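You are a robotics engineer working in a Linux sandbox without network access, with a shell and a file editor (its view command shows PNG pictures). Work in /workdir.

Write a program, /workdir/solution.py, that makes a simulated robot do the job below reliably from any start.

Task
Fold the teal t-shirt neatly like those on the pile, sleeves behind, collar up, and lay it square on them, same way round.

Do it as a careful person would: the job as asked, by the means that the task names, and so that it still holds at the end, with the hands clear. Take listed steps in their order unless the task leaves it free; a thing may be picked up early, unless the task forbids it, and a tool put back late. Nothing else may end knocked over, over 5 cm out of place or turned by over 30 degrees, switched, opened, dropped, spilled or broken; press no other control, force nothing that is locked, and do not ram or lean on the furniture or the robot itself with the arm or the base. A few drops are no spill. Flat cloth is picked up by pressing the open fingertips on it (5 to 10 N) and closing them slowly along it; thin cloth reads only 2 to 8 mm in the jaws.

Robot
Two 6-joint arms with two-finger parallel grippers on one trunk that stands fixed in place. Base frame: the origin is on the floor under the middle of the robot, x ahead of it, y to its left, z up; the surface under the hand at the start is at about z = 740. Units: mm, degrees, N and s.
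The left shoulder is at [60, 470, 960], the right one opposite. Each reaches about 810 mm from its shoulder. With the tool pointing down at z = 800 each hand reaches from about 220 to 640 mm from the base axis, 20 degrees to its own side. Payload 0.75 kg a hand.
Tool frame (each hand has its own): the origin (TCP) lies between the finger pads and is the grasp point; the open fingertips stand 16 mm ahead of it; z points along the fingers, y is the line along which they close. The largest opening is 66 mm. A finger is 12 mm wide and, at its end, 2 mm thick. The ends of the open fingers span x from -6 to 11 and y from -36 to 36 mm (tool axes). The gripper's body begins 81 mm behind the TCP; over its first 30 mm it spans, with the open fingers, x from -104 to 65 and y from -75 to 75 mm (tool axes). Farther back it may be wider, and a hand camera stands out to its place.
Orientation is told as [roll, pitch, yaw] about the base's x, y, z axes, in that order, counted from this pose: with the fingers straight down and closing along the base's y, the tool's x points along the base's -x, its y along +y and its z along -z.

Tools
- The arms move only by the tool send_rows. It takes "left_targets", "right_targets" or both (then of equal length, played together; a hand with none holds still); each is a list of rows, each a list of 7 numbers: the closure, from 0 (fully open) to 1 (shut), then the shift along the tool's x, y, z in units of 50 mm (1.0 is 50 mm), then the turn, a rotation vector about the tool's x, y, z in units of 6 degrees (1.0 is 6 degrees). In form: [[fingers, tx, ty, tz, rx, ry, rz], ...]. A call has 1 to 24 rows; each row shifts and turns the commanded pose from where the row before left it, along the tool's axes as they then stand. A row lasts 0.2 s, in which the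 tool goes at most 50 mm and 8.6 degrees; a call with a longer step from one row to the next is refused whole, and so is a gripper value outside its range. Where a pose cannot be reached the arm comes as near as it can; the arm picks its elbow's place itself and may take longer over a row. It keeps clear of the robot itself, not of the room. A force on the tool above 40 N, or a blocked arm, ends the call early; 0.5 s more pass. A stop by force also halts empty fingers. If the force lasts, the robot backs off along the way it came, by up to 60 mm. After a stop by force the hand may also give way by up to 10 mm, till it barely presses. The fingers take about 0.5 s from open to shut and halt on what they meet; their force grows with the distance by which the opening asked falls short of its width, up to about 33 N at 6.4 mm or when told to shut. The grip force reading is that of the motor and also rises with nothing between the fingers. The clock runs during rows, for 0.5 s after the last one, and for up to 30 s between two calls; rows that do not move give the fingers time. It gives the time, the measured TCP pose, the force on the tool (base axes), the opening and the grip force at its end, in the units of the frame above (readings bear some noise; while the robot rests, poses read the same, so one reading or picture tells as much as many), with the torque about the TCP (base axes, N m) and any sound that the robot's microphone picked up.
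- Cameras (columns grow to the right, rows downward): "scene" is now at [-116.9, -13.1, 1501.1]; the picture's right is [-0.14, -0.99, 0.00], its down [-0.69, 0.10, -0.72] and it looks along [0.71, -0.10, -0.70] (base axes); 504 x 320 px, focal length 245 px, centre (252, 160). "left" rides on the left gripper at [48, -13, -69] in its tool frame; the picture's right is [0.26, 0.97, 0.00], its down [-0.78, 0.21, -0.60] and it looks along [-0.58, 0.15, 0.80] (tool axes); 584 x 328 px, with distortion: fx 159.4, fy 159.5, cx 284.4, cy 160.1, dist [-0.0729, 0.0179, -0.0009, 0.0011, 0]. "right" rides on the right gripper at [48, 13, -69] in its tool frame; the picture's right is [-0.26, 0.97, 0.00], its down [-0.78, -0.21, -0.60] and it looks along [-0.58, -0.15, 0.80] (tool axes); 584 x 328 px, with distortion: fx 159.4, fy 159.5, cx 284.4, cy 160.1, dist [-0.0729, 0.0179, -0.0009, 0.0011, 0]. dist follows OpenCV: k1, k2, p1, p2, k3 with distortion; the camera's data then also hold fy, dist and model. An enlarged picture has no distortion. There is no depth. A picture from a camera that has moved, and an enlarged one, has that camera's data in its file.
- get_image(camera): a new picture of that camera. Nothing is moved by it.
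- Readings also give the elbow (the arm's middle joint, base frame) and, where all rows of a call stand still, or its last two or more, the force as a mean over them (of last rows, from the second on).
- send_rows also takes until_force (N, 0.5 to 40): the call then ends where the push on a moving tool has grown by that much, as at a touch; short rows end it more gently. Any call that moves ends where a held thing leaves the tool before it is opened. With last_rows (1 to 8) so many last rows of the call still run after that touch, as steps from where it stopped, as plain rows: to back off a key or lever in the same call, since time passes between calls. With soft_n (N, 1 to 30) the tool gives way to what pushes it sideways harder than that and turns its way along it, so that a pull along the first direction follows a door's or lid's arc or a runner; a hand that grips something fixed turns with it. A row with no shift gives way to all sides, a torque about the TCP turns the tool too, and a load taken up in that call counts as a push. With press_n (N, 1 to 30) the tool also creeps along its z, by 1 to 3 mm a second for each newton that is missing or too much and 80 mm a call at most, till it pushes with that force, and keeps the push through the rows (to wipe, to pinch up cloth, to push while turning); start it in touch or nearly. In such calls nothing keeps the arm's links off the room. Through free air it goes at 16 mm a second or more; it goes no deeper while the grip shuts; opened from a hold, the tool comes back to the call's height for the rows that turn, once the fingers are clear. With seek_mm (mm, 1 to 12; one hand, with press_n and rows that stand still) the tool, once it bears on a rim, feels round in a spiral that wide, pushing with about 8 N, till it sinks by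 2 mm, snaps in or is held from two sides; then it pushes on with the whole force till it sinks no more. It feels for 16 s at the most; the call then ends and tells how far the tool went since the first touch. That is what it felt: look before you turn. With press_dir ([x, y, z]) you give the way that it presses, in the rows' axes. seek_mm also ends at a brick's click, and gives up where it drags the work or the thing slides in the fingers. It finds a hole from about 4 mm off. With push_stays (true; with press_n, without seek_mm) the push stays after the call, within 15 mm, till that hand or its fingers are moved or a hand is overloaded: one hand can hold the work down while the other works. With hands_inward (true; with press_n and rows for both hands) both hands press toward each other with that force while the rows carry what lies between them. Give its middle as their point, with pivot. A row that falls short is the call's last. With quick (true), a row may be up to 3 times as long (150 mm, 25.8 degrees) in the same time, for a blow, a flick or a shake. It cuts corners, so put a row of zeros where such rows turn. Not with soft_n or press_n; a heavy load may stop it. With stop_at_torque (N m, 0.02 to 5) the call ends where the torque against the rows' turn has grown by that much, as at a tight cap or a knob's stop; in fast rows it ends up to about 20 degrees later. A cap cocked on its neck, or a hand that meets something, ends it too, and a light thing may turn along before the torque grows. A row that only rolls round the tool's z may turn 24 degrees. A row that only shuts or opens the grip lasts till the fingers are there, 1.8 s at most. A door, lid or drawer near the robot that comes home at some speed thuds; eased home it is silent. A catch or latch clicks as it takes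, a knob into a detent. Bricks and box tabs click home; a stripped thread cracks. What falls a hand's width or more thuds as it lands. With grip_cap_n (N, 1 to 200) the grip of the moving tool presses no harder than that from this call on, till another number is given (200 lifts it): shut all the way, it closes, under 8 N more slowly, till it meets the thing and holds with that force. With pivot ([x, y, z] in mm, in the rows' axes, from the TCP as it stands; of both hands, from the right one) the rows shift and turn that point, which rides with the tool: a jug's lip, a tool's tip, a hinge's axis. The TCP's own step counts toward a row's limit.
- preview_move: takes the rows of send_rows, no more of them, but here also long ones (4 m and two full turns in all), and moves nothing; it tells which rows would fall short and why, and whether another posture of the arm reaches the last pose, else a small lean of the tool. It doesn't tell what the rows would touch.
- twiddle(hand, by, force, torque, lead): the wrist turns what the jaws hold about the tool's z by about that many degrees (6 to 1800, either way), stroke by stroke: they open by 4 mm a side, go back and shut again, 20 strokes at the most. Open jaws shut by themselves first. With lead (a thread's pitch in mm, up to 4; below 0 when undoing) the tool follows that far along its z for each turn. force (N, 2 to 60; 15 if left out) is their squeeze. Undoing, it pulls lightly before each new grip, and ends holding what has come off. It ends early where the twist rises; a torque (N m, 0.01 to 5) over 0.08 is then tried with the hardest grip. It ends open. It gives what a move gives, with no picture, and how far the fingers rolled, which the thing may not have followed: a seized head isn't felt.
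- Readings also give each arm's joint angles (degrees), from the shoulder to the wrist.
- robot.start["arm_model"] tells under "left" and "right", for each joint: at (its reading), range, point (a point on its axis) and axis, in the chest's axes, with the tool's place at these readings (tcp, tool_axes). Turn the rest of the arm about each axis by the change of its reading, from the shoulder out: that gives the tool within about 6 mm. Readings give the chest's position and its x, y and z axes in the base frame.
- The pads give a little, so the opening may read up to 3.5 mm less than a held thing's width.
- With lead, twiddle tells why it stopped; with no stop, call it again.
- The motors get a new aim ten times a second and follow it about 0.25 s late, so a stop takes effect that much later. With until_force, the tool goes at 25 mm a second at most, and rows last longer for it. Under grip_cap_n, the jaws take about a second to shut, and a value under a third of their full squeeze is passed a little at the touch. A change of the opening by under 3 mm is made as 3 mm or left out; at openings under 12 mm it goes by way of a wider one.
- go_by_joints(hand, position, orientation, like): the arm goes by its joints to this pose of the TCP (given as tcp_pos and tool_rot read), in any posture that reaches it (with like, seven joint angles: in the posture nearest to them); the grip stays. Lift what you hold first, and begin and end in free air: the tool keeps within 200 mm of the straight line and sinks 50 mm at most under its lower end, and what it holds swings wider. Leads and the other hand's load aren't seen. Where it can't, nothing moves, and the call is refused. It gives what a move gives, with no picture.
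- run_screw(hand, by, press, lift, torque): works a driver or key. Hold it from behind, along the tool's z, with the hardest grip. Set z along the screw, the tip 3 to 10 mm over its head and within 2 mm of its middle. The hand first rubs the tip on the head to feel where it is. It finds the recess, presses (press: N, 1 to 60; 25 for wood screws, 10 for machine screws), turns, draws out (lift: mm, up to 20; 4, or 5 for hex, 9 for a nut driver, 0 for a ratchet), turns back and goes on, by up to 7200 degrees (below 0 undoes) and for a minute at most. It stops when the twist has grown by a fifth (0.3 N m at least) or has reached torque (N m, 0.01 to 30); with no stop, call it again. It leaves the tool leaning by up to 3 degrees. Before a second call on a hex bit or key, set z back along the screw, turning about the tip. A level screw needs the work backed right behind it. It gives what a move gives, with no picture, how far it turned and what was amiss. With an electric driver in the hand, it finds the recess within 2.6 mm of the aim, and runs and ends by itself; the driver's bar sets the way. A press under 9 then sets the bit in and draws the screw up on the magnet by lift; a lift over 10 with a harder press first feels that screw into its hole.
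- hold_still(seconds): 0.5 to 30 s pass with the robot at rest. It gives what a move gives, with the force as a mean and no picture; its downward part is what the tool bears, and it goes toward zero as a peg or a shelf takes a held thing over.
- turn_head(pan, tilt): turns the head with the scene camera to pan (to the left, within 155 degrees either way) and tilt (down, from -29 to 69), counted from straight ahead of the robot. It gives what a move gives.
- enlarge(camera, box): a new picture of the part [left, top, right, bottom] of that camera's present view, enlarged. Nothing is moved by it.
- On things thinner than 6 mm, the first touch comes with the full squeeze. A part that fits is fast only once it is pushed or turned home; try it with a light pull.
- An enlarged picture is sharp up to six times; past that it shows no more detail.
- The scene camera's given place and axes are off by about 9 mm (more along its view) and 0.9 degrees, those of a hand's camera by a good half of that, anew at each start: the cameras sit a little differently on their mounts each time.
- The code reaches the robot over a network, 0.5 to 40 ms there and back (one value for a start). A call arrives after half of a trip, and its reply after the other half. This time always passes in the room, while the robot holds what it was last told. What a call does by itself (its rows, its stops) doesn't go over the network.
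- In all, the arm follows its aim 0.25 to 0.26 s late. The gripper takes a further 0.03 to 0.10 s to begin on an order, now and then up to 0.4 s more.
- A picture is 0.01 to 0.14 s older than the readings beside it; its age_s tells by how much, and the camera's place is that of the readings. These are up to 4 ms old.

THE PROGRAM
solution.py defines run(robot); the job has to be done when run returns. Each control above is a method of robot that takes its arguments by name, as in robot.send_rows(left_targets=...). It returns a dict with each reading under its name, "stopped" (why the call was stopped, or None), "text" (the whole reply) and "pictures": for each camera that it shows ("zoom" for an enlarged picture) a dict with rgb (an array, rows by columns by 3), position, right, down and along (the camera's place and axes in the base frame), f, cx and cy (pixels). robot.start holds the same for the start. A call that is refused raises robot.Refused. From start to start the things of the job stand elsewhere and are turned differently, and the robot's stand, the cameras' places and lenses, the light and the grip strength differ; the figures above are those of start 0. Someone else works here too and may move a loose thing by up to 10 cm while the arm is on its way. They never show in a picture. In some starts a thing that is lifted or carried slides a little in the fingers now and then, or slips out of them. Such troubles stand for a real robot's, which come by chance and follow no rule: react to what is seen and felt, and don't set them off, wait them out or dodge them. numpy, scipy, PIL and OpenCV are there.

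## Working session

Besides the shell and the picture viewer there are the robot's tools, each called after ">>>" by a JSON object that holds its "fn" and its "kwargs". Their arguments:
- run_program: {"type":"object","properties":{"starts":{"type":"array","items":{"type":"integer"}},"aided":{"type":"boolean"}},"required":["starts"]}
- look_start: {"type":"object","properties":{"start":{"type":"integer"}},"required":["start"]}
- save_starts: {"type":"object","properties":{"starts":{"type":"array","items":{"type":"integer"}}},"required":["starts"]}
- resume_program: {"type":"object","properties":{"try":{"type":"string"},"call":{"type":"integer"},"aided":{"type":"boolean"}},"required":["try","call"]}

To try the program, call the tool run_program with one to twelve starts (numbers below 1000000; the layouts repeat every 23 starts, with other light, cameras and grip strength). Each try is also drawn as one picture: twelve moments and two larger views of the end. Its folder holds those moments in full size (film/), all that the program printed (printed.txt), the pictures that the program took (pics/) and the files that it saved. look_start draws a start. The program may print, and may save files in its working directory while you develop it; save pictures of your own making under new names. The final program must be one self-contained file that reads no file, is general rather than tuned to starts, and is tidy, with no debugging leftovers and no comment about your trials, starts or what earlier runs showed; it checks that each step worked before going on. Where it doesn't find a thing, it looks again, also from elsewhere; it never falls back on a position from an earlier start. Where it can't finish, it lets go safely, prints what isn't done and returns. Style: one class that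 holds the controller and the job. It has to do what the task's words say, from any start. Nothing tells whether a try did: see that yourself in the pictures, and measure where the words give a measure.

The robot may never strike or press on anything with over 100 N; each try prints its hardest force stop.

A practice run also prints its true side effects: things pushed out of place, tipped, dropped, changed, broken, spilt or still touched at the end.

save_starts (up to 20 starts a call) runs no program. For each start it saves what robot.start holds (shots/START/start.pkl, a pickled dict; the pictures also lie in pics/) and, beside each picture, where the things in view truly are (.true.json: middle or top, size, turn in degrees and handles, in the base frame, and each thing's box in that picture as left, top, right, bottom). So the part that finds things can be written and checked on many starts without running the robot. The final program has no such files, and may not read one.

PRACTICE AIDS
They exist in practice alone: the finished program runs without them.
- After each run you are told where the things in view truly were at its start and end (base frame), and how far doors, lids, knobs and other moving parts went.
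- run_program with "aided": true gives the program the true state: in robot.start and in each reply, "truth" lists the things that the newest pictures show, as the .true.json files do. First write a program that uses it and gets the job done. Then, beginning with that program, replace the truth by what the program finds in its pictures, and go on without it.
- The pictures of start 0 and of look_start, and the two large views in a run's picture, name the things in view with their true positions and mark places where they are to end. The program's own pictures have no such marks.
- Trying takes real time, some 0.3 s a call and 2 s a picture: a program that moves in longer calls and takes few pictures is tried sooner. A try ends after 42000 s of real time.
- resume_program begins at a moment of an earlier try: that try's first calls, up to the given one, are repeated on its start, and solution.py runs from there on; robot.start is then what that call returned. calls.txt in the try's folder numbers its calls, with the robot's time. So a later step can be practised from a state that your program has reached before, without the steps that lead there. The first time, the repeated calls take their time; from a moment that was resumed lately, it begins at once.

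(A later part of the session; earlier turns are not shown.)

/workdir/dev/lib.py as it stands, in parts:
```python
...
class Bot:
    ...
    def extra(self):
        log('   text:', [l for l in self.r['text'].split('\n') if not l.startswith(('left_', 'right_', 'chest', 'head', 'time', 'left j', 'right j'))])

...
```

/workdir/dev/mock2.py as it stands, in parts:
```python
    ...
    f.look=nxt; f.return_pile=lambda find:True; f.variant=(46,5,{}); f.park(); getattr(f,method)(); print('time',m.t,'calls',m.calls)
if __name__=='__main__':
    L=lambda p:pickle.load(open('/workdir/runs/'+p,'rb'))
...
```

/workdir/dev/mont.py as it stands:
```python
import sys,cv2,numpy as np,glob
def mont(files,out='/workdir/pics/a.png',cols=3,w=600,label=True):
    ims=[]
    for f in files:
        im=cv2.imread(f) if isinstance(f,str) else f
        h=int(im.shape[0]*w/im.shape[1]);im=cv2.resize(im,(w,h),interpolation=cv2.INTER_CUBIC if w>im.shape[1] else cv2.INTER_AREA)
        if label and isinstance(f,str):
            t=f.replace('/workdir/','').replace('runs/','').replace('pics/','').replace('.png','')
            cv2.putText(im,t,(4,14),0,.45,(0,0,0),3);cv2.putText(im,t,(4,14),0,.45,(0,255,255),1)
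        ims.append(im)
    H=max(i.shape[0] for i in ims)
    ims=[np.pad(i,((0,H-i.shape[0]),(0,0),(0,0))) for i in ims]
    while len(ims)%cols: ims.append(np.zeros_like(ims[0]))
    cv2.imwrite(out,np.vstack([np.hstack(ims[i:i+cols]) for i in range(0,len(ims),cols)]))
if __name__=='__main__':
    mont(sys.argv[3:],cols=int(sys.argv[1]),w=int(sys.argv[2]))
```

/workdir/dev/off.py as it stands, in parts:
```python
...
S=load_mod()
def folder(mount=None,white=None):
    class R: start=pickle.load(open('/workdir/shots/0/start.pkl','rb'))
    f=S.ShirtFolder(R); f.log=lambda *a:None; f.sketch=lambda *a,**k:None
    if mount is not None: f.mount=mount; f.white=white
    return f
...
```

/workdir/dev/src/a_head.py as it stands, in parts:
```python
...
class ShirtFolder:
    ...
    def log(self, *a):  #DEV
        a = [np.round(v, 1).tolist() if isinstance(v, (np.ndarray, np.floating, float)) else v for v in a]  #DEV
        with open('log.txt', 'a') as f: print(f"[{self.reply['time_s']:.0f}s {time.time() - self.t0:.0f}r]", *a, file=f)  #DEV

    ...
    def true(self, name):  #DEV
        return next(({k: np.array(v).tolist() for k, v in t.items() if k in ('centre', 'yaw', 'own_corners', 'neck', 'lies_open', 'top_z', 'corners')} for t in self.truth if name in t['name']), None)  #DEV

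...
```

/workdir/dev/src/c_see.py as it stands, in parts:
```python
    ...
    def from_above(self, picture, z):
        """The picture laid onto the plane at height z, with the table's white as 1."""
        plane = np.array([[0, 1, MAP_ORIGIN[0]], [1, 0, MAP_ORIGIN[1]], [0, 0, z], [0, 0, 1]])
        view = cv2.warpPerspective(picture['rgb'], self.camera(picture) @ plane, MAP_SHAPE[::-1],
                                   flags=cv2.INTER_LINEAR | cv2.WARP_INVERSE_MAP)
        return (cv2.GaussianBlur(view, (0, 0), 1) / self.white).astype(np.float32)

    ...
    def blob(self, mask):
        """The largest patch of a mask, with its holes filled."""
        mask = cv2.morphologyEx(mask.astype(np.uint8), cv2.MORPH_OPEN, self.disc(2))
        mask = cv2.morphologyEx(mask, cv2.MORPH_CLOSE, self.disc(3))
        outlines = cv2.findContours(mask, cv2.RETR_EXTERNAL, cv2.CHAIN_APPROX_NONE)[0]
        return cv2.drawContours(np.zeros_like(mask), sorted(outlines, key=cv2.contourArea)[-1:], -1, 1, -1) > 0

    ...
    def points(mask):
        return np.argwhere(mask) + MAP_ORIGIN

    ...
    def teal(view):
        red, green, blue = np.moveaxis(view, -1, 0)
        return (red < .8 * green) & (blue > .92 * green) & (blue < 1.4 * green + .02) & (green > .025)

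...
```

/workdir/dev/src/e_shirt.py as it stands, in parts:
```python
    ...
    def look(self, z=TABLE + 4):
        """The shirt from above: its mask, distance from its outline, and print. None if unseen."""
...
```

View /workdir/pics/a.png

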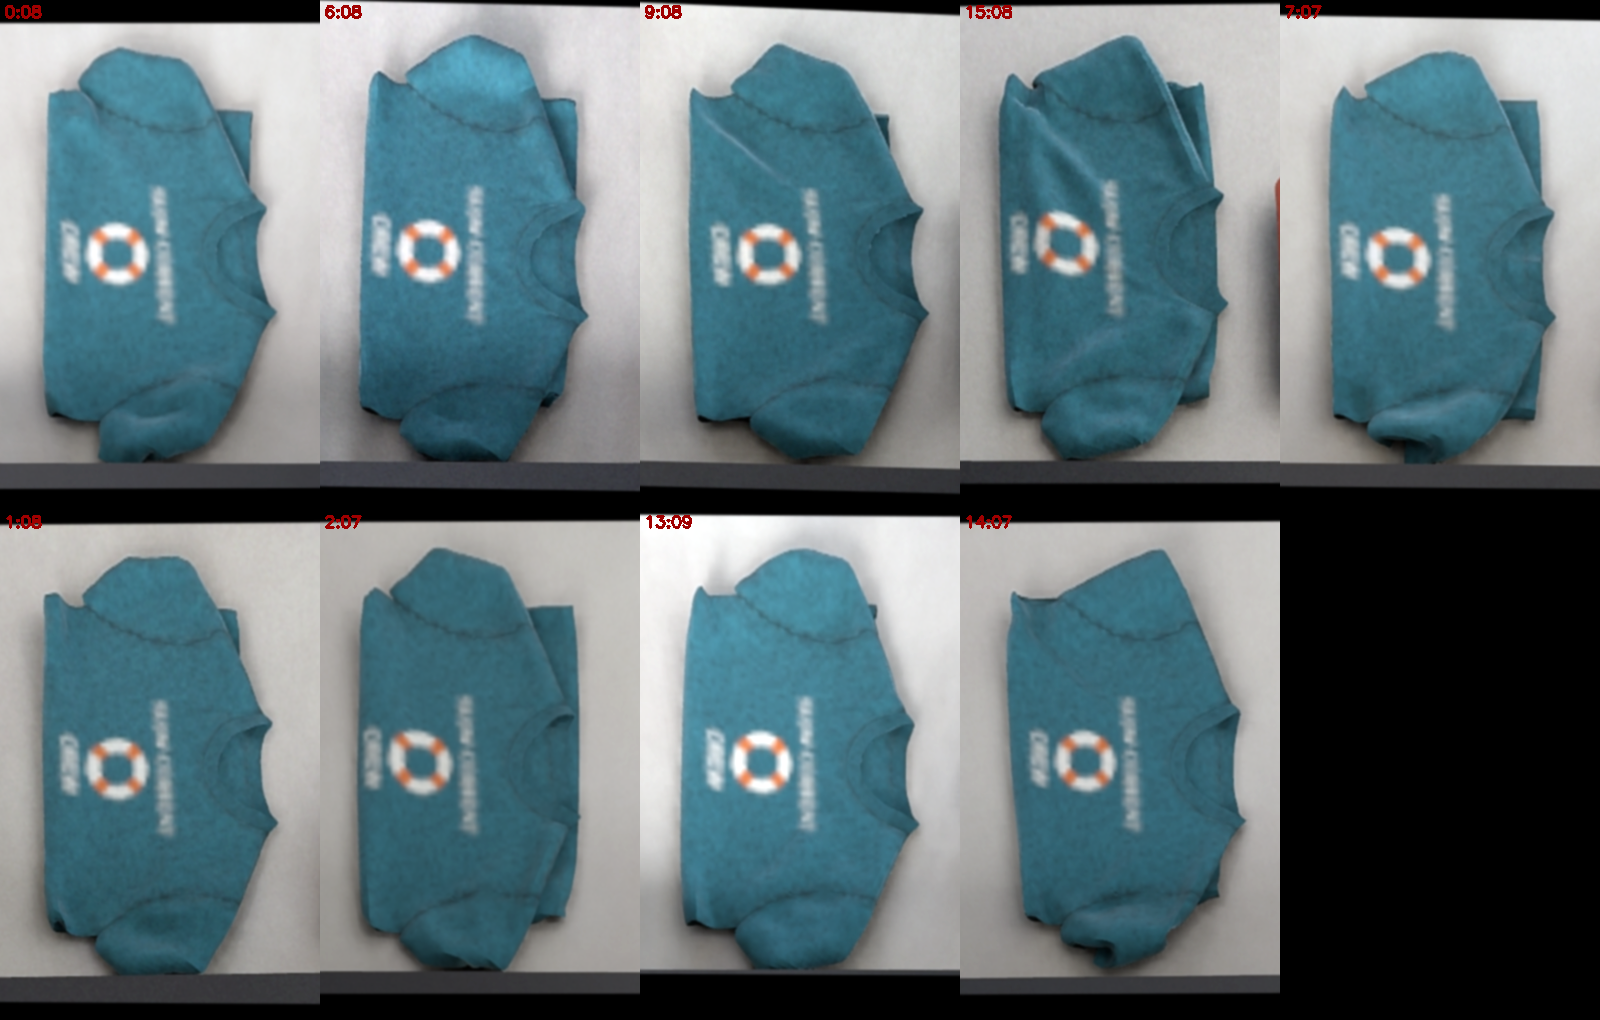

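```bash
cd /workdir && python3 - <<'P'
import re,ast,numpy as np,glob
rows=[]
for d in glob.glob('runs/026_*'):
    L=open(d+'/log.txt').read().split('\n')
    T=[float(l.split()[1]) for l in open(d+'/calls.txt') if re.match(r'\d+ [\d.]+ s',l)]
    def P(l): return [(np.array(ast.literal_eval(a)),np.array(ast.literal_eval(e)),np.array(ast.literal_eval(f))) for a,e,f in re.findall(r'[lr] (\[[-\d, ]+\]) err (\[[-\d, ]+\]) F (\[[-\d, ]+\])',l)]
    for i,l in enumerate(L):
        if '] near' in l and 'pressed' in L[i+1]:
            t=float(re.match(r'\[(\d+)',l)[1]); k=int(np.argmin(np.abs(np.array(T)-t)))
            for h,(a,b) in zip('lr',zip(P(l),P(L[i+1]))):
                if a[0][2]<800: rows.append((h,a[0][2],a[2][2],b[0][2],b[2][2],round(T[k+1]-T[k],1),d[-2:],t))
rows.sort(key=lambda r:r[3]-r[1])
for r in rows[:14]+rows[-4:]: print(*r)
F=np.array([r[2] for r in rows]); print(len(F),np.percentile(F,[0,5,25,50,75,95,100])); print(np.percentile([r[3] for r in rows],[0,5,25,50,75,95,100]))
P
cat runs/026_start0/printed.txt | head; ls runs/026_start0
```

```text
r 743 1 739 10 1.1 t9 114.0
l 745 2 742 19 1.7 14 56.0
l 745 1 742 18 0.9 t7 54.0
l 743 1 741 13 1.1 t0 55.0
l 743 2 741 10 1.2 14 25.0
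l 743 4 742 11 1.1 t9 56.0
r 746 9 745 9 1.1 t3 24.0
l 745 2 744 12 1.2 t3 83.0
l 745 4 744 11 1.1 t3 144.0
l 746 5 745 8 1.1 t6 24.0
l 743 2 742 11 1.1 t6 54.0
l 741 4 740 11 1.2 t1 60.0
r 745 12 744 8 1.2 t1 60.0
r 739 4 738 8 1.1 10 73.0
r 746 11 747 10 1.1 16 59.0
r 748 17 749 9 1.2 16 142.0
r 744 8 745 8 1.1 16 169.0
r 746 13 747 9 1.2 16 332.0
143 [ 1.  2.  7.  9. 11. 14. 24.]
[735.  740.1 742.  744.  745.  749.  754. ]
calls.txt
film
film.png
log.txt
look02.pkl
look03.pkl
look04.pkl
look05.pkl
look08.pkl
look09.pkl
look10.pkl
look11.pkl
pics
printed.txt
sights.pkl
solution.py
v01_pile.jpg
v06_pile.jpg
v07_pile.jpg
```

```bash
cd /workdir && cat > dev/fin.py <<'P'
import re,ast,sys,glob,numpy as np,cv2
for d in sorted(glob.glob(f'/workdir/runs/{sys.argv[1]}_*'),key=lambda d:int(re.search(r'start(\d+)',d)[1])):
    L=open(d+'/log.txt').read().split('\n')
    I=[i for i,l in enumerate(L) if '] packet' in l]
    if not I: continue
    i=I[0]; T=ast.literal_eval('{'+L[i-1].split('{',1)[1])
    m=re.search(r'packet (\[.*?\]) (\S+) (\[.*?\]) fill (\S+)',L[i]); mid=np.array(ast.literal_eval(m[1]))
    p=[l for l in L[:i] if '] pile' in l][-1]; R=ast.literal_eval('{'+p.split('{')[1].split('}')[0]+'}')
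    a=np.radians(R['yaw']+90); F=np.array([[np.cos(a),np.sin(a)],[-np.sin(a),np.cos(a)]]); c=np.array(R['centre'][:2])
    loc=lambda q:np.round((np.array(q)[...,:2]-c)@F.T).astype(int).tolist()
    print(d.split('start')[1],'pile az',R['yaw']+90,'seen',loc(mid),round((float(m[2])-R['yaw']-90+45)%90-45),m[3],m[4],'| true c',loc(T['centre']),'corners',loc(T['corners']),'neck',loc(T['neck']),'top',T['top_z'],'open',T['lies_open'])
P
python3 dev/fin.py 026; python3 dev/fin.py 025
```

```text
Traceback (most recent call last):
  File "/workdir/dev/fin.py", line 8, in <module>
    p=[l for l in L[:i] if '] pile' in l][-1]; R=ast.literal_eval('{'+p.split('{')[1].split('}')[0]+'}')
                                                                      ~~~~~~~~~~~~^^^
IndexError: list index out of range
Traceback (most recent call last):
  File "/workdir/dev/fin.py", line 8, in <module>
    p=[l for l in L[:i] if '] pile' in l][-1]; R=ast.literal_eval('{'+p.split('{')[1].split('}')[0]+'}')
                                                                      ~~~~~~~~~~~~^^^
IndexError: list index out of range
```

```bash
cd /workdir && grep "\] pile" runs/026_start0/log.txt runs/026_start13/log.txt | cut -c1-220; sed -i "s/p=\[l for l in L\[:i\] if '\] pile' in l\]\[-1\]; R=.*/p=[l for l in L[:i] if '] pile' in l][-1]; q=re.search(r'pile (\\\\[.*?\\\\]) (\\\\S+)',p); R=ast.literal_eval('{'+p.split('{')[1].split('}')[0]+'}') if '{' in p else {'centre':ast.literal_eval(q[1]),'yaw':float(q[2])-90}/" dev/fin.py; python3 dev/fin.py 026; python3 dev/fin.py 025
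```

```text
runs/026_start0/log.txt:[19s 23r] pile [334.0, -354.9] 1.5 [218.7, 175.8] {'centre': [342.0, -359.0, 771.0], 'yaw': -90.0} {'centre': [353.0, -367.0, 750.0], 'yaw': -92.0}
runs/026_start0/log.txt:[111s 953r] pile [334.0, -354.9] 1.5 [218.7, 175.8] {'centre': [342.0, -359.0, 771.0], 'yaw': -90.0} {'centre': [353.0, -367.0, 750.0], 'yaw': -92.0}
runs/026_start0/log.txt:[124s 964r] pile [368.5, -217.0] -25.5 [218.5, 178.2] None None
runs/026_start13/log.txt:[18s 22r] pile [443.4, -353.5] -23.2 [221.6, 177.7] {'centre': [450.0, -357.0, 771.0], 'yaw': -115.0} {'centre': [455.0, -363.0, 750.0], 'yaw': -117.0}
runs/026_start13/log.txt:[112s 998r] pile [443.4, -353.5] -23.2 [221.6, 177.7] {'centre': [450.0, -357.0, 771.0], 'yaw': -115.0} {'centre': [455.0, -363.0, 750.0], 'yaw': -117.0}
runs/026_start13/log.txt:[126s 1010r] pile [507.3, -236.2] -33.4 [220.6, 181.7] None None
runs/026_start13/log.txt:[138s 1021r] pile [443.3, -196.3] -31.6 [220.5, 181.5] None None
0 pile az -25.5 seen [-10, -1] 1 [223.5, 209.5] 0.8 | true c [-7, 3] corners [[-110, 95], [-72, -108], [100, -84], [87, 101]] neck [104, 11] top 829.0 open 0.29
1 pile az -5.700000000000003 seen [-8, 5] 3 [231.8, 208.0] 0.9 | true c [-11, 7] corners [[-115, 98], [-93, -98], [99, -90], [98, 95]] neck [106, 26] top 821.0 open 0.3
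2 pile az -31.799999999999997 seen [-4, 2] 0 [227.0, 195.6] 0.9 | true c [-4, 2] corners [[-98, 93], [-86, -91], [118, -89], [101, 101]] neck [102, 11] top 825.0 open 0.29
6 pile az -40.900000000000006 seen [-12, -14] 2 [223.3, 222.2] 0.8 | true c [-20, -5] corners [[-112, 82], [-103, -113], [76, -106], [87, 91]] neck [94, -9] top 820.0 open 0.3
7 pile az -14.0 seen [-14, 0] -4 [224.2, 203.1] 0.9 | true c [-12, -1] corners [[-99, 93], [-121, -77], [88, -88], [96, 89]] neck [97, -16] top 816.0 open 0.28
9 pile az -1.0999999999999943 seen [-11, 10] 1 [218.2, 207.1] 0.8 | true c [-1, 8] corners [[84, 108], [-96, 105], [-104, -53], [110, -92]] neck [113, 5] top 822.0 open 0.29
13 pile az -31.599999999999994 seen [-7, -7] 2 [234.6, 212.2] 0.9 | true c [-14, -3] corners [[-116, 86], [-108, -93], [105, -96], [88, 92]] neck [110, 12] top 815.0 open 0.32
14 pile az -27.900000000000006 seen [-8, -3] 4 [238.8, 217.8] 0.9 | true c [-14, 4] corners [[-115, 86], [-108, -106], [88, -96], [81, 115]] neck [106, 13] top 822.0 open 0.33
15 pile az 1.2000000000000028 seen [3, 10] -1 [231.0, 219.0] 0.8 | true c [-1, 12] corners [[-96, 107], [-85, -84], [113, -78], [106, 91]] neck [108, 13] top 824.0 open 0.3
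0 pile az -26.599999999999994 seen [-21, -16] -1 [230.4, 226.2] 0.8 | true c [-24, -6] corners [[-117, 95], [-106, -115], [83, -87], [76, 95]] neck [97, -9] top 824.0 open 0.31
1 pile az -6.299999999999997 seen [-16, -1] 0 [247.6, 220.8] 0.9 | true c [-18, -3] corners [[-111, 103], [-110, -105], [101, -91], [95, 85]] neck [104, 10] top 817.0 open 0.34
3 pile az -4.299999999999997 seen [-7, 2] -3 [220.2, 202.3] 0.9 | true c [-14, -3] corners [[-109, 91], [-119, -72], [94, -102], [99, 97]] neck [84, -30] top 824.0 open 0.28
7 pile az -14.0 seen [-9, -2] 0 [220.2, 220.1] 0.9 | true c [-8, 3] corners [[-109, 102], [-97, -107], [97, -93], [88, 105]] neck [111, -8] top 821.0 open 0.31
13 pile az -45.0 seen [-77, 3] 0 [233.3, 206.5] 0.8 | true c [-79, 3] corners [[-185, 98], [-143, -115], [23, -101], [18, 100]] neck [34, 16] top 818.0 open 0.31
15 pile az 3.5999999999999943 seen [-8, -4] -2 [226.6, 224.2] 0.9 | true c [-16, -1] corners [[98, 95], [-107, 108], [-90, -104], [87, -103]] neck [102, 4] top 825.0 open 0.31
```

```bash
cd /workdir && cat dev/off.py; ls runs/*/look*.pkl | wc -l; cat > dev/tang.py <<'P'
import sys;sys.path.insert(0,'/workdir/dev')
from off import *
def load(fn):
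    pic,mount,white,T,z=pickle.load(open(fn,'rb')); f=folder(mount,white); v=f.from_above(pic,z)
    return f,v,T
def show(fn,extra=None,half=300):
    f,v,T=load(fn); m=f.blob(f.teal(v)); c=f.points(m).mean(0)
    v=v*np.clip(.45/np.median(v[m][:,1]),1,2.5)
    im=np.clip(v*230,0,255).astype(np.uint8)[:,:,::-1].copy()
    px=lambda p:tuple(int(q) for q in (np.asarray(p)[:2]-S.MAP_ORIGIN)[::-1])
    if T:
        for k,p in enumerate(T['own_corners']): cv2.circle(im,px(p),6,[(0,0,255),(0,140,255),(255,0,255),(255,0,0)][k],2)
    if extra: extra(im,px)
    im=np.pad(im,((half,half),(half,half),(0,0))); r,cc=(c-S.MAP_ORIGIN).astype(int)
    im=im[r+70:r+2*half-70,cc:cc+2*half][::-1,::-1].copy()
    cv2.putText(im,re.sub(r'.*/(\d+)_start(\d+).*/look(\d+).*',r'\1 \2:\3',fn),(4,20),0,.7,(0,0,255),2)
    return im
if __name__=='__main__':
    fs=[f'/workdir/runs/026_start3/look{k:02d}.pkl' for k in (3,4,5,6,7,8)]+[f'/workdir/runs/026_start16/look{k:02d}.pkl' for k in (3,4,5,6,7,9)]
    mont([show(f) for f in fs],cols=3,w=560)
P
python3 dev/tang.py
```

```text
"""offline access to the solution's class"""
import sys,pickle,glob,os,re,types,numpy as np,cv2
sys.path.insert(0,'/workdir/dev')
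from mont import mont
def load_mod():
    src=''.join(open(f).read() for f in sorted(glob.glob('/workdir/dev/src/[a-r]_*.py')))
    m=types.ModuleType('sol'); exec(compile(src,'sol','exec'),m.__dict__); return m
S=load_mod()
def folder(mount=None,white=None):
    class R: start=pickle.load(open('/workdir/shots/0/start.pkl','rb'))
    f=S.ShirtFolder(R); f.log=lambda *a:None; f.sketch=lambda *a,**k:None
    if mount is not None: f.mount=mount; f.white=white
    return f
def draw(view,x,y,points=(),lines=(),mask=None,text='',gain=300):
    im=np.clip(view*gain,0,255).astype(np.uint8)[:,:,::-1].copy()
    px=lambda p: tuple(int(v) for v in (np.asarray(p)[:2]-S.MAP_ORIGIN)[::-1])
    if mask is not None: cv2.drawContours(im,cv2.findContours(mask.astype(np.uint8),cv2.RETR_EXTERNAL,cv2.CHAIN_APPROX_NONE)[0],-1,(255,0,255),1)
    for l in lines: cv2.polylines(im,[np.array([px(p) for p in l])],True,(0,255,255),2)
    for p in points: cv2.circle(im,px(p),5,p[2] if len(p)>2 and isinstance(p[2],tuple) else (0,0,255),-1) if not isinstance(p,tuple) or len(p)<3 else cv2.circle(im,px(p[:2]),5,p[2],-1)
    o=S.MAP_ORIGIN.astype(int); im=cv2.copyMakeBorder(im,200,200,200,200,0)
    im=im[int(x[0])-o[0]+200:int(x[1])-o[0]+200,int(y[0])-o[1]+200:int(y[1])-o[1]+200][::-1,::-1].copy()
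    for i,t in enumerate(text.split('\n')): cv2.putText(im,t,(4,int(im.shape[1]/18*(i+1))),0,im.shape[1]/600,(0,0,160),2)
    return im
263
```

View /workdir/pics/a.png

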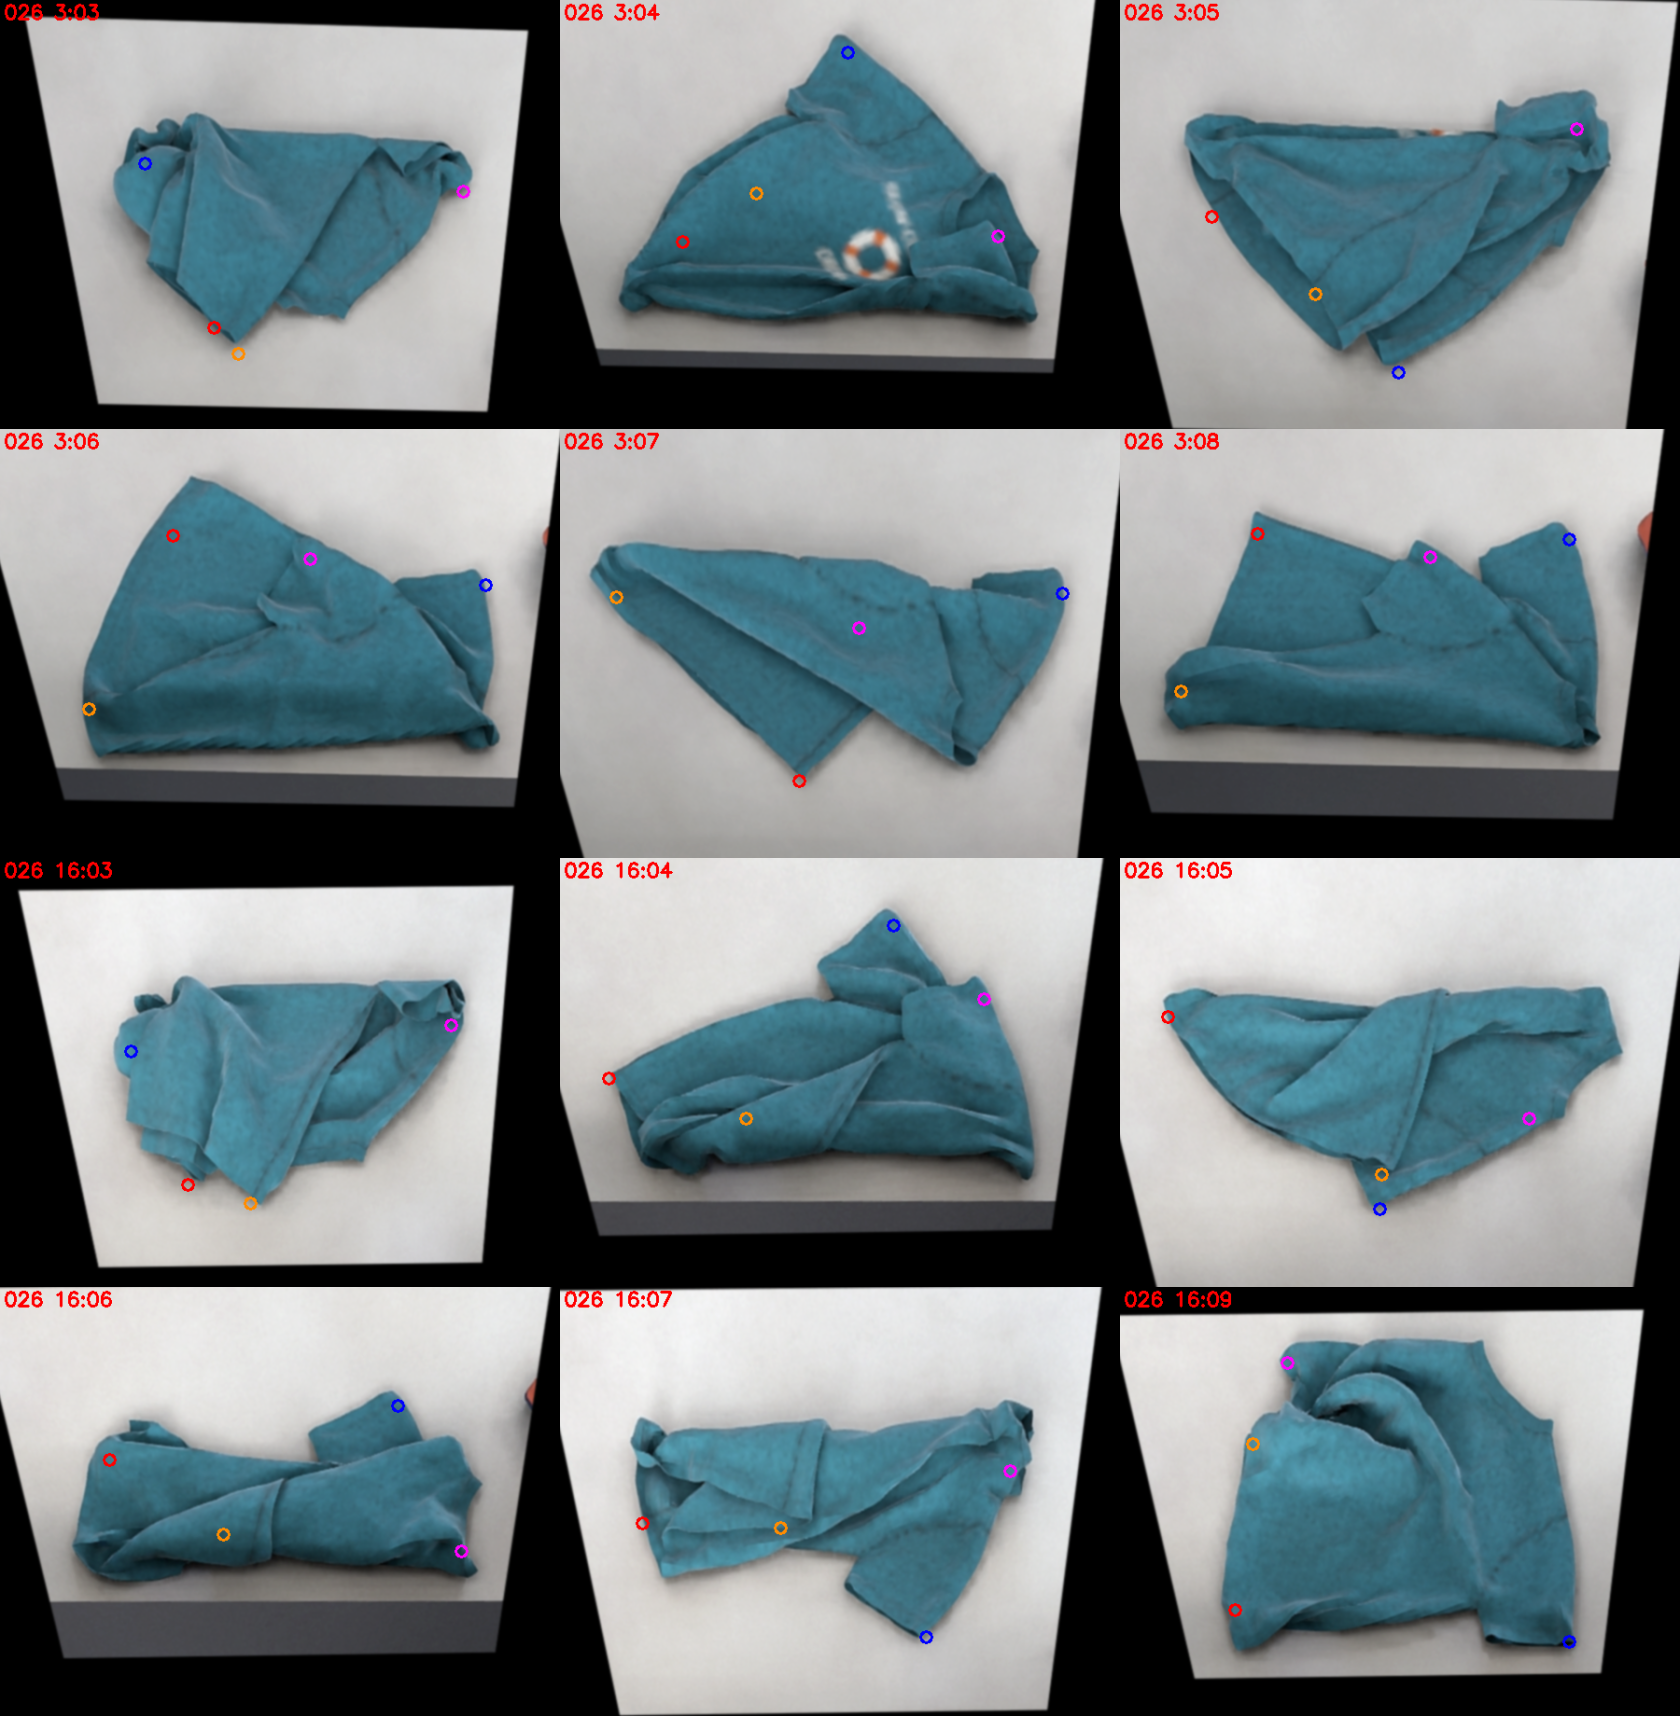

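```bash
cd /workdir && for s in 13 15; do echo "== $s"; awk '/\] pile/{n++} n>=2' runs/026_start$s/log.txt | grep -E "pile|push|STOP|packet|offset|reach|back|pressed" | sed 's/| l \[[^|]*|/|/' | cut -c1-250; done; grep -h table runs/026_*/log.txt | cut -c1-70; python3 - <<'P'
import pickle
s=pickle.load(open('/workdir/shots/0/start.pkl','rb'))
for j in s['arm_model']['right']['joints'] if 'joints' in s['arm_model']['right'] else s['arm_model']['right']: print(j)
P
```

```text
== 13
[112s 998r] pile [443.4, -353.5] -23.2 [221.6, 177.7] {'centre': [450.0, -357.0, 771.0], 'yaw': -115.0} {'centre': [455.0, -363.0, 750.0], 'yaw': -117.0}
[112s 998r] push [416.9, -428.2] [433.0, -283.8] 65.9 53.8
[118s 1002r] pressed | r [394, -475, 743] err [-4, -2, 2] F [0, 0, 5] w 66.0 g 0
[120s 1005r] pushed | r [422, -295, 752] err [-8, -6, 1] F [-3, -1, 1] w 66.0 g 0
[126s 1010r] pile [507.3, -236.2] -33.4 [220.6, 181.7] None None
[126s 1010r] push [588.7, -289.9] [547.0, -262.4] 146.6 146.6
[131s 1014r] pressed | r [630, -319, 748] err [-7, -3, 2] F [-6, -2, 7] w 66.0 g 0
[133s 1015r] pushed | r [550, -276, 754] err [-2, -10, -3] F [1, 0, 1] w 66.0 g 0
[134s 1016r] STOP  ['right hand out of reach, approached as far as the arm can: row 1 (row 1: joint 2 at its end (1 is at the shoulder); short by 17.0 mm and 0.0 degrees)']
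[135s 1017r] STOP  ['right hand out of reach, approached as far as the arm can: row 3 (row 3: joint 2 at its end (1 is at the shoulder); short by 21.0 mm and 0.0 degrees)']
[138s 1021r] pile [443.3, -196.3] -31.6 [220.5, 181.5] None None
[138s 1021r] reach -33.7
[145s 1057r] pressed | r [522, 41, 746] err [2, 1, 2] F [-5, -5, 10] w 46.2 g 0
[170s 1372r] packet [433.8, -198.7] 150.6 [234.6, 212.2] fill 0.9 None None
[170s 1372r] offset [443.3, -196.3] -31.6 [7.1, 6.8] -2.1
[170s 1373r] packet [433.9, -198.6] 150.6 [234.6, 212.3] fill 0.9 None None
[170s 1373r] push [443.6, -104.2] [422.7, -252.8] 239.1 247.2
[176s 1377r] pressed | r [469, -62, 742] err [-5, -5, 2] F [-6, -6, 5] w 66.0 g 0
[179s 1404r] pushed | r [418, -248, 747] err [-7, -1, -3] F [4, 3, -2] w 66.0 g 0
[183s 1419r] packet [381.2, -340.9] 159.5 [236.4, 204.0] fill 0.9 {'centre': [396.0, -344.0, 771.0], 'yaw': -113.0} {'centre': [401.0, -346.0, 750.0], 'yaw': -116.0}
[183s 1419r] back False
== 15
[105s 942r] pile [419.9, -289.5] 31.5 [222.6, 180.9] None None
[105s 942r] push [423.4, -378.1] [339.1, -229.7] 119.4 88.9
[112s 946r] pressed | r [446, -423, 745] err [-3, -3, 2] F [-2, 0, 1] w 66.1 g 0
[114s 949r] pushed | r [338, -242, 749] err [-1, -6, -4] F [3, 1, -2] w 66.1 g 0
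[120s 954r] pile [385.3, -146.1] 1.2 [221.6, 179.3] None None
[120s 955r] reach -17.2
[127s 986r] pressed | r [535, 55, 752] err [4, 8, 2] F [2, 2, 11] w 62.1 g 0
[154s 1393r] packet [388.5, -136.5] 180.0 [231.0, 219.0] fill 0.8 None None
[154s 1393r] offset [385.3, -146.1] 1.2 [-3.2, -9.6] 1.2
[154s 1394r] packet [388.5, -136.5] 0.0 [231.0, 219.0] fill 0.8 None None
[154s 1394r] push [346.4, -69.2] [342.7, -234.1] 273.3 302.7
[160s 1419r] pressed | r [344, -18, 743] err [-4, -5, 2] F [-4, -10, 8] w 66.1 g 1
[162s 1447r] pushed | r [331, -226, 749] err [-9, 3, -2] F [0, 3, 0] w 65.8 g 0
[168s 1464r] packet [429.7, -266.8] 131.8 [245.1, 217.1] fill 0.9 None None
[168s 1464r] push [529.9, -238.6] [520.7, -254.4] 220.5 216.9
[174s 1468r] pressed | r [569, -205, 743] err [-6, -2, 2] F [-8, -5, 6] w 65.8 g 0
[175s 1474r] pushed | r [519, -251, 742] err [-6, 0, -10] F [6, 4, 0] w 65.8 g 0
[176s 1480r] STOP  ['right hand out of reach, approached as far as the arm can: row 1 (row 1: joint 2 at its end (1 is at the shoulder); short by 24.0 mm and 0.0 degrees)']
[177s 1481r] STOP  ['right hand out of reach, approached as far as the arm can: row 3 (row 3: joint 2 at its end (1 is at the shoulder); short by 32.0 mm and 0.0 degrees)']
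[180s 1483r] packet [398.8, -295.5] 131.0 [245.8, 216.7] fill 0.9 {'centre': [404.0, -311.0, 771.0], 'yaw': -52.0} None
[180s 1483r] push [326.3, -365.7] [336.9, -355.1] 41.9 41.4
[184s 1486r] pressed | r [289, -399, 745] err [-1, -2, 2] F [2, 1, 2] w 65.8 g 0
[186s 1491r] pushed | r [323, -364, 754] err [-10, -4, 1] F [-2, -1, 2] w 65.8 g 0
[190s 1498r] packet [411.5, -280.4] 134.2 [245.5, 219.1] fill 0.9 None None
[190s 1498r] back True
[6s 6r] table 222.0 872.0 -525.0 569.0 [198.0, 194.0, 183.0]
[6s 7r] table 222.0 842.0 -554.0 570.0 [225.0, 214.0, 197.0]
[6s 6r] table 262.0 900.0 -519.0 601.0 [158.0, 156.0, 151.0]
[6s 6r] table 240.0 846.0 -565.0 537.0 [194.0, 185.0, 169.0]
[6s 6r] table 222.0 872.0 -527.0 569.0 [202.0, 192.0, 179.0]
[6s 6r] table 222.0 844.0 -565.0 551.0 [191.0, 184.0, 173.0]
[6s 6r] table 222.0 828.0 -595.0 516.0 [222.0, 206.0, 195.0]
[6s 6r] table 222.0 820.0 -564.0 541.0 [228.0, 213.0, 197.0]
[6s 6r] table 226.0 847.0 -584.0 535.0 [199.0, 199.0, 189.0]
[6s 7r] table 222.0 841.0 -583.0 541.0 [193.0, 191.0, 189.0]
[6s 7r] table 222.0 869.0 -528.0 575.0 [226.0, 200.0, 174.0]
[6s 7r] table 232.0 891.0 -537.0 574.0 [170.0, 158.0, 147.0]
at
range
point
axis
slides
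tcp
tool_axes
```

```bash
cd /workdir && cat > dev/pushes.py <<'P'
import re,ast,sys,glob,numpy as np
way=lambda a:np.array([np.cos(np.radians(a)),np.sin(np.radians(a))])
wrap=lambda a,p=360:(a+p/2)%p-p/2
for d in sorted(sum((glob.glob(f'/workdir/runs/{r}_*') for r in sys.argv[1:]),[])):
    L=open(d+'/log.txt').read().split('\n'); last=None; push=None
    for l in L:
        m=re.search(r'\] (pile|packet) (\[.*?\]) (\S+)',l)
        if m:
            now=(np.array(ast.literal_eval(m[2])),float(m[3]),m[1])
            if push and last[2]==now[2]:
                c0,c1,h0,h1=push; turn=wrap(now[1]-last[1],90); plan=h1-h0
                loc=lambda c,mid,h:np.array([(c-mid)@way(h),(c-mid)@way(h+90)])
                a=loc(c0,last[0],h0); b=loc(c1,now[0],h0+turn); e=loc(end,now[0],h0+turn)
                mid1=c1-a[0]*way(h1)-a[1]*way(h1+90); hm=(h0+h1)/2; mv=mid1-last[0]; got=now[0]-last[0]; ha=h0+turn/2
                print(d[14:],now[2],f'h {h0:.0f} len {mv@way(hm):.0f} drift {mv@way(hm+90)/(mv@way(hm)):.2f} turn {plan:.0f} off {a[1]:.0f} | got len {got@way(ha):.0f} drift {got@way(ha+90)/max(1,got@way(ha)):.2f} turn {turn:.0f} off {e[1]:.0f} depth {e[0]:.0f} err',np.round(now[0]-mid1))
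            last=now; push=None
        m=re.search(r'\] push (\[.*?\]) (\[.*?\]) (\S+) (\S+)',l)
        if m: push=(np.array(ast.literal_eval(m[1])),np.array(ast.literal_eval(m[2])),float(m[3]),float(m[4]))
        if '] pushed' in l: end=np.array(ast.literal_eval(re.search(r'\| r (\[.*?\])',l)[1]))[:2]
P
python3 dev/pushes.py 025 026; python3 - <<'P'
import pickle
s=pickle.load(open('/workdir/shots/0/start.pkl','rb'))
print(s['arm_model']['right']['range'])
P
```

```text
025_start0 pile h 90 len 154 drift 0.02 turn -23 off 38 | got len 153 drift -0.01 turn -28 off 43 depth -98 err [11. -3.]
025_start0 packet h 245 len 154 drift -0.04 turn 29 off -22 | got len 104 drift 0.98 turn -45 off -111 depth 24 err [27.  5.]
025_start0 packet h 110 len 47 drift -0.03 turn 10 off -50 | got len 22 drift -0.22 turn 15 off -35 depth -104 err [ 13. -21.]
025_start0 packet h 215 len 43 drift 0.03 turn 8 off -28 | got len 22 drift -0.31 turn 8 off -19 depth -82 err [11. 19.]
025_start1 pile h 77 len 95 drift -0.00 turn 0 off 0 | got len 100 drift -0.06 turn 7 off 14 depth -96 err [1. 6.]
025_start1 packet h 264 len 88 drift -0.07 turn -7 off 41 | got len 113 drift 0.02 turn -4 off 30 depth -107 err [  7. -27.]
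025_start13 pile h 155 len 134 drift -0.05 turn -20 off 33 | got len 151 drift -0.07 turn -22 off 33 depth -133 err [-10.  14.]
025_start13 packet h 226 len 51 drift 0.43 turn 5 off -40 | got len 63 drift 0.35 turn 5 off -38 depth -99 err [-8. -9.]
025_start15 pile h 120 len 164 drift 0.02 turn -25 off 38 | got len 165 drift -0.01 turn -28 off 44 depth -98 err [9. 4.]
025_start15 packet h 275 len 157 drift -0.08 turn 27 off -30 | got len 158 drift -0.10 turn 39 off -27 depth -106 err [14.  3.]
025_start16 pile h 117 len 178 drift 0.02 turn -32 off 44 | got len 183 drift 0.01 turn -38 off 47 depth -107 err [12.  7.]
025_start3 pile h 109 len 129 drift 0.02 turn -20 off 38 | got len 130 drift -0.02 turn -25 off 45 depth -100 err [11.  2.]
025_start3 packet h 268 len 122 drift -0.11 turn 24 off -38 | got len 121 drift -0.11 turn 36 off -37 depth -97 err [12.  2.]
026_start0 pile h 90 len 139 drift 0.02 turn -25 off 35 | got len 142 drift -0.00 turn -27 off 40 depth -98 err [7. 2.]
026_start0 packet h 246 len 138 drift -0.02 turn 24 off -24 | got len 140 drift -0.02 turn 34 off -24 depth -96 err [11. -4.]
026_start1 pile h 77 len 85 drift 0.00 turn 0 off -0 | got len 91 drift -0.09 turn 7 off 14 depth -96 err [4. 6.]
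026_start1 packet h 263 len 79 drift -0.06 turn -7 off 32 | got len 90 drift 0.01 turn -5 off 21 depth -92 err [  5. -12.]
026_start13 pile h 66 len 134 drift 0.31 turn -12 off -6 | got len 134 drift 0.01 turn -10 off 37 depth -97 err [ 33. -20.]
026_start13 pile h 147 len 50 drift -0.00 turn 0 off 0 | got len 75 drift 0.01 turn 2 off 12 depth -133 err [-22.  12.]
026_start13 packet h 239 len 136 drift 0.44 turn 8 off -40 | got len 151 drift 0.11 turn 9 off -1 depth -100 err [-45.   7.]
026_start15 pile h 119 len 143 drift 0.03 turn -30 off 40 | got len 148 drift -0.01 turn -30 off 46 depth -97 err [4. 5.]
026_start15 packet h 273 len 136 drift -0.14 turn 29 off -38 | got len 136 drift -0.12 turn 42 off -41 depth -99 err [17.  5.]
026_start15 packet h 220 len 14 drift 0.04 turn -4 off 44 | got len 42 drift 0.05 turn -1 off 43 depth -121 err [-20. -19.]
026_start15 packet h 42 len 15 drift -0.00 turn -0 off -4 | got len 20 drift 0.11 turn 3 off 4 depth -122 err [1. 5.]
026_start6 pile h 107 len 190 drift 0.03 turn -47 off 46 | got len 123 drift -0.98 turn 30 off 103 depth 57 err [ 23. -20.]
026_start6 packet h 232 len 185 drift 0.10 turn 43 off -40 | got len 128 drift 0.94 turn -36 off -103 depth 22 err [-4. 11.]
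026_start9 pile h 96 len 85 drift 0.01 turn -8 off 17 | got len 87 drift -0.10 turn -8 off 33 depth -96 err [10.  2.]
026_start9 packet h 270 len 76 drift -0.17 turn 7 off 6 | got len 84 drift -0.14 turn 19 off 6 depth -89 err [11. -8.]
[[-175.0, 175.0], [-104.0, 70.0], [0.0, 0.0], [2.0, 178.0], [-175.0, 175.0], [-105.0, 126.0], [-175.0, 175.0]]
```

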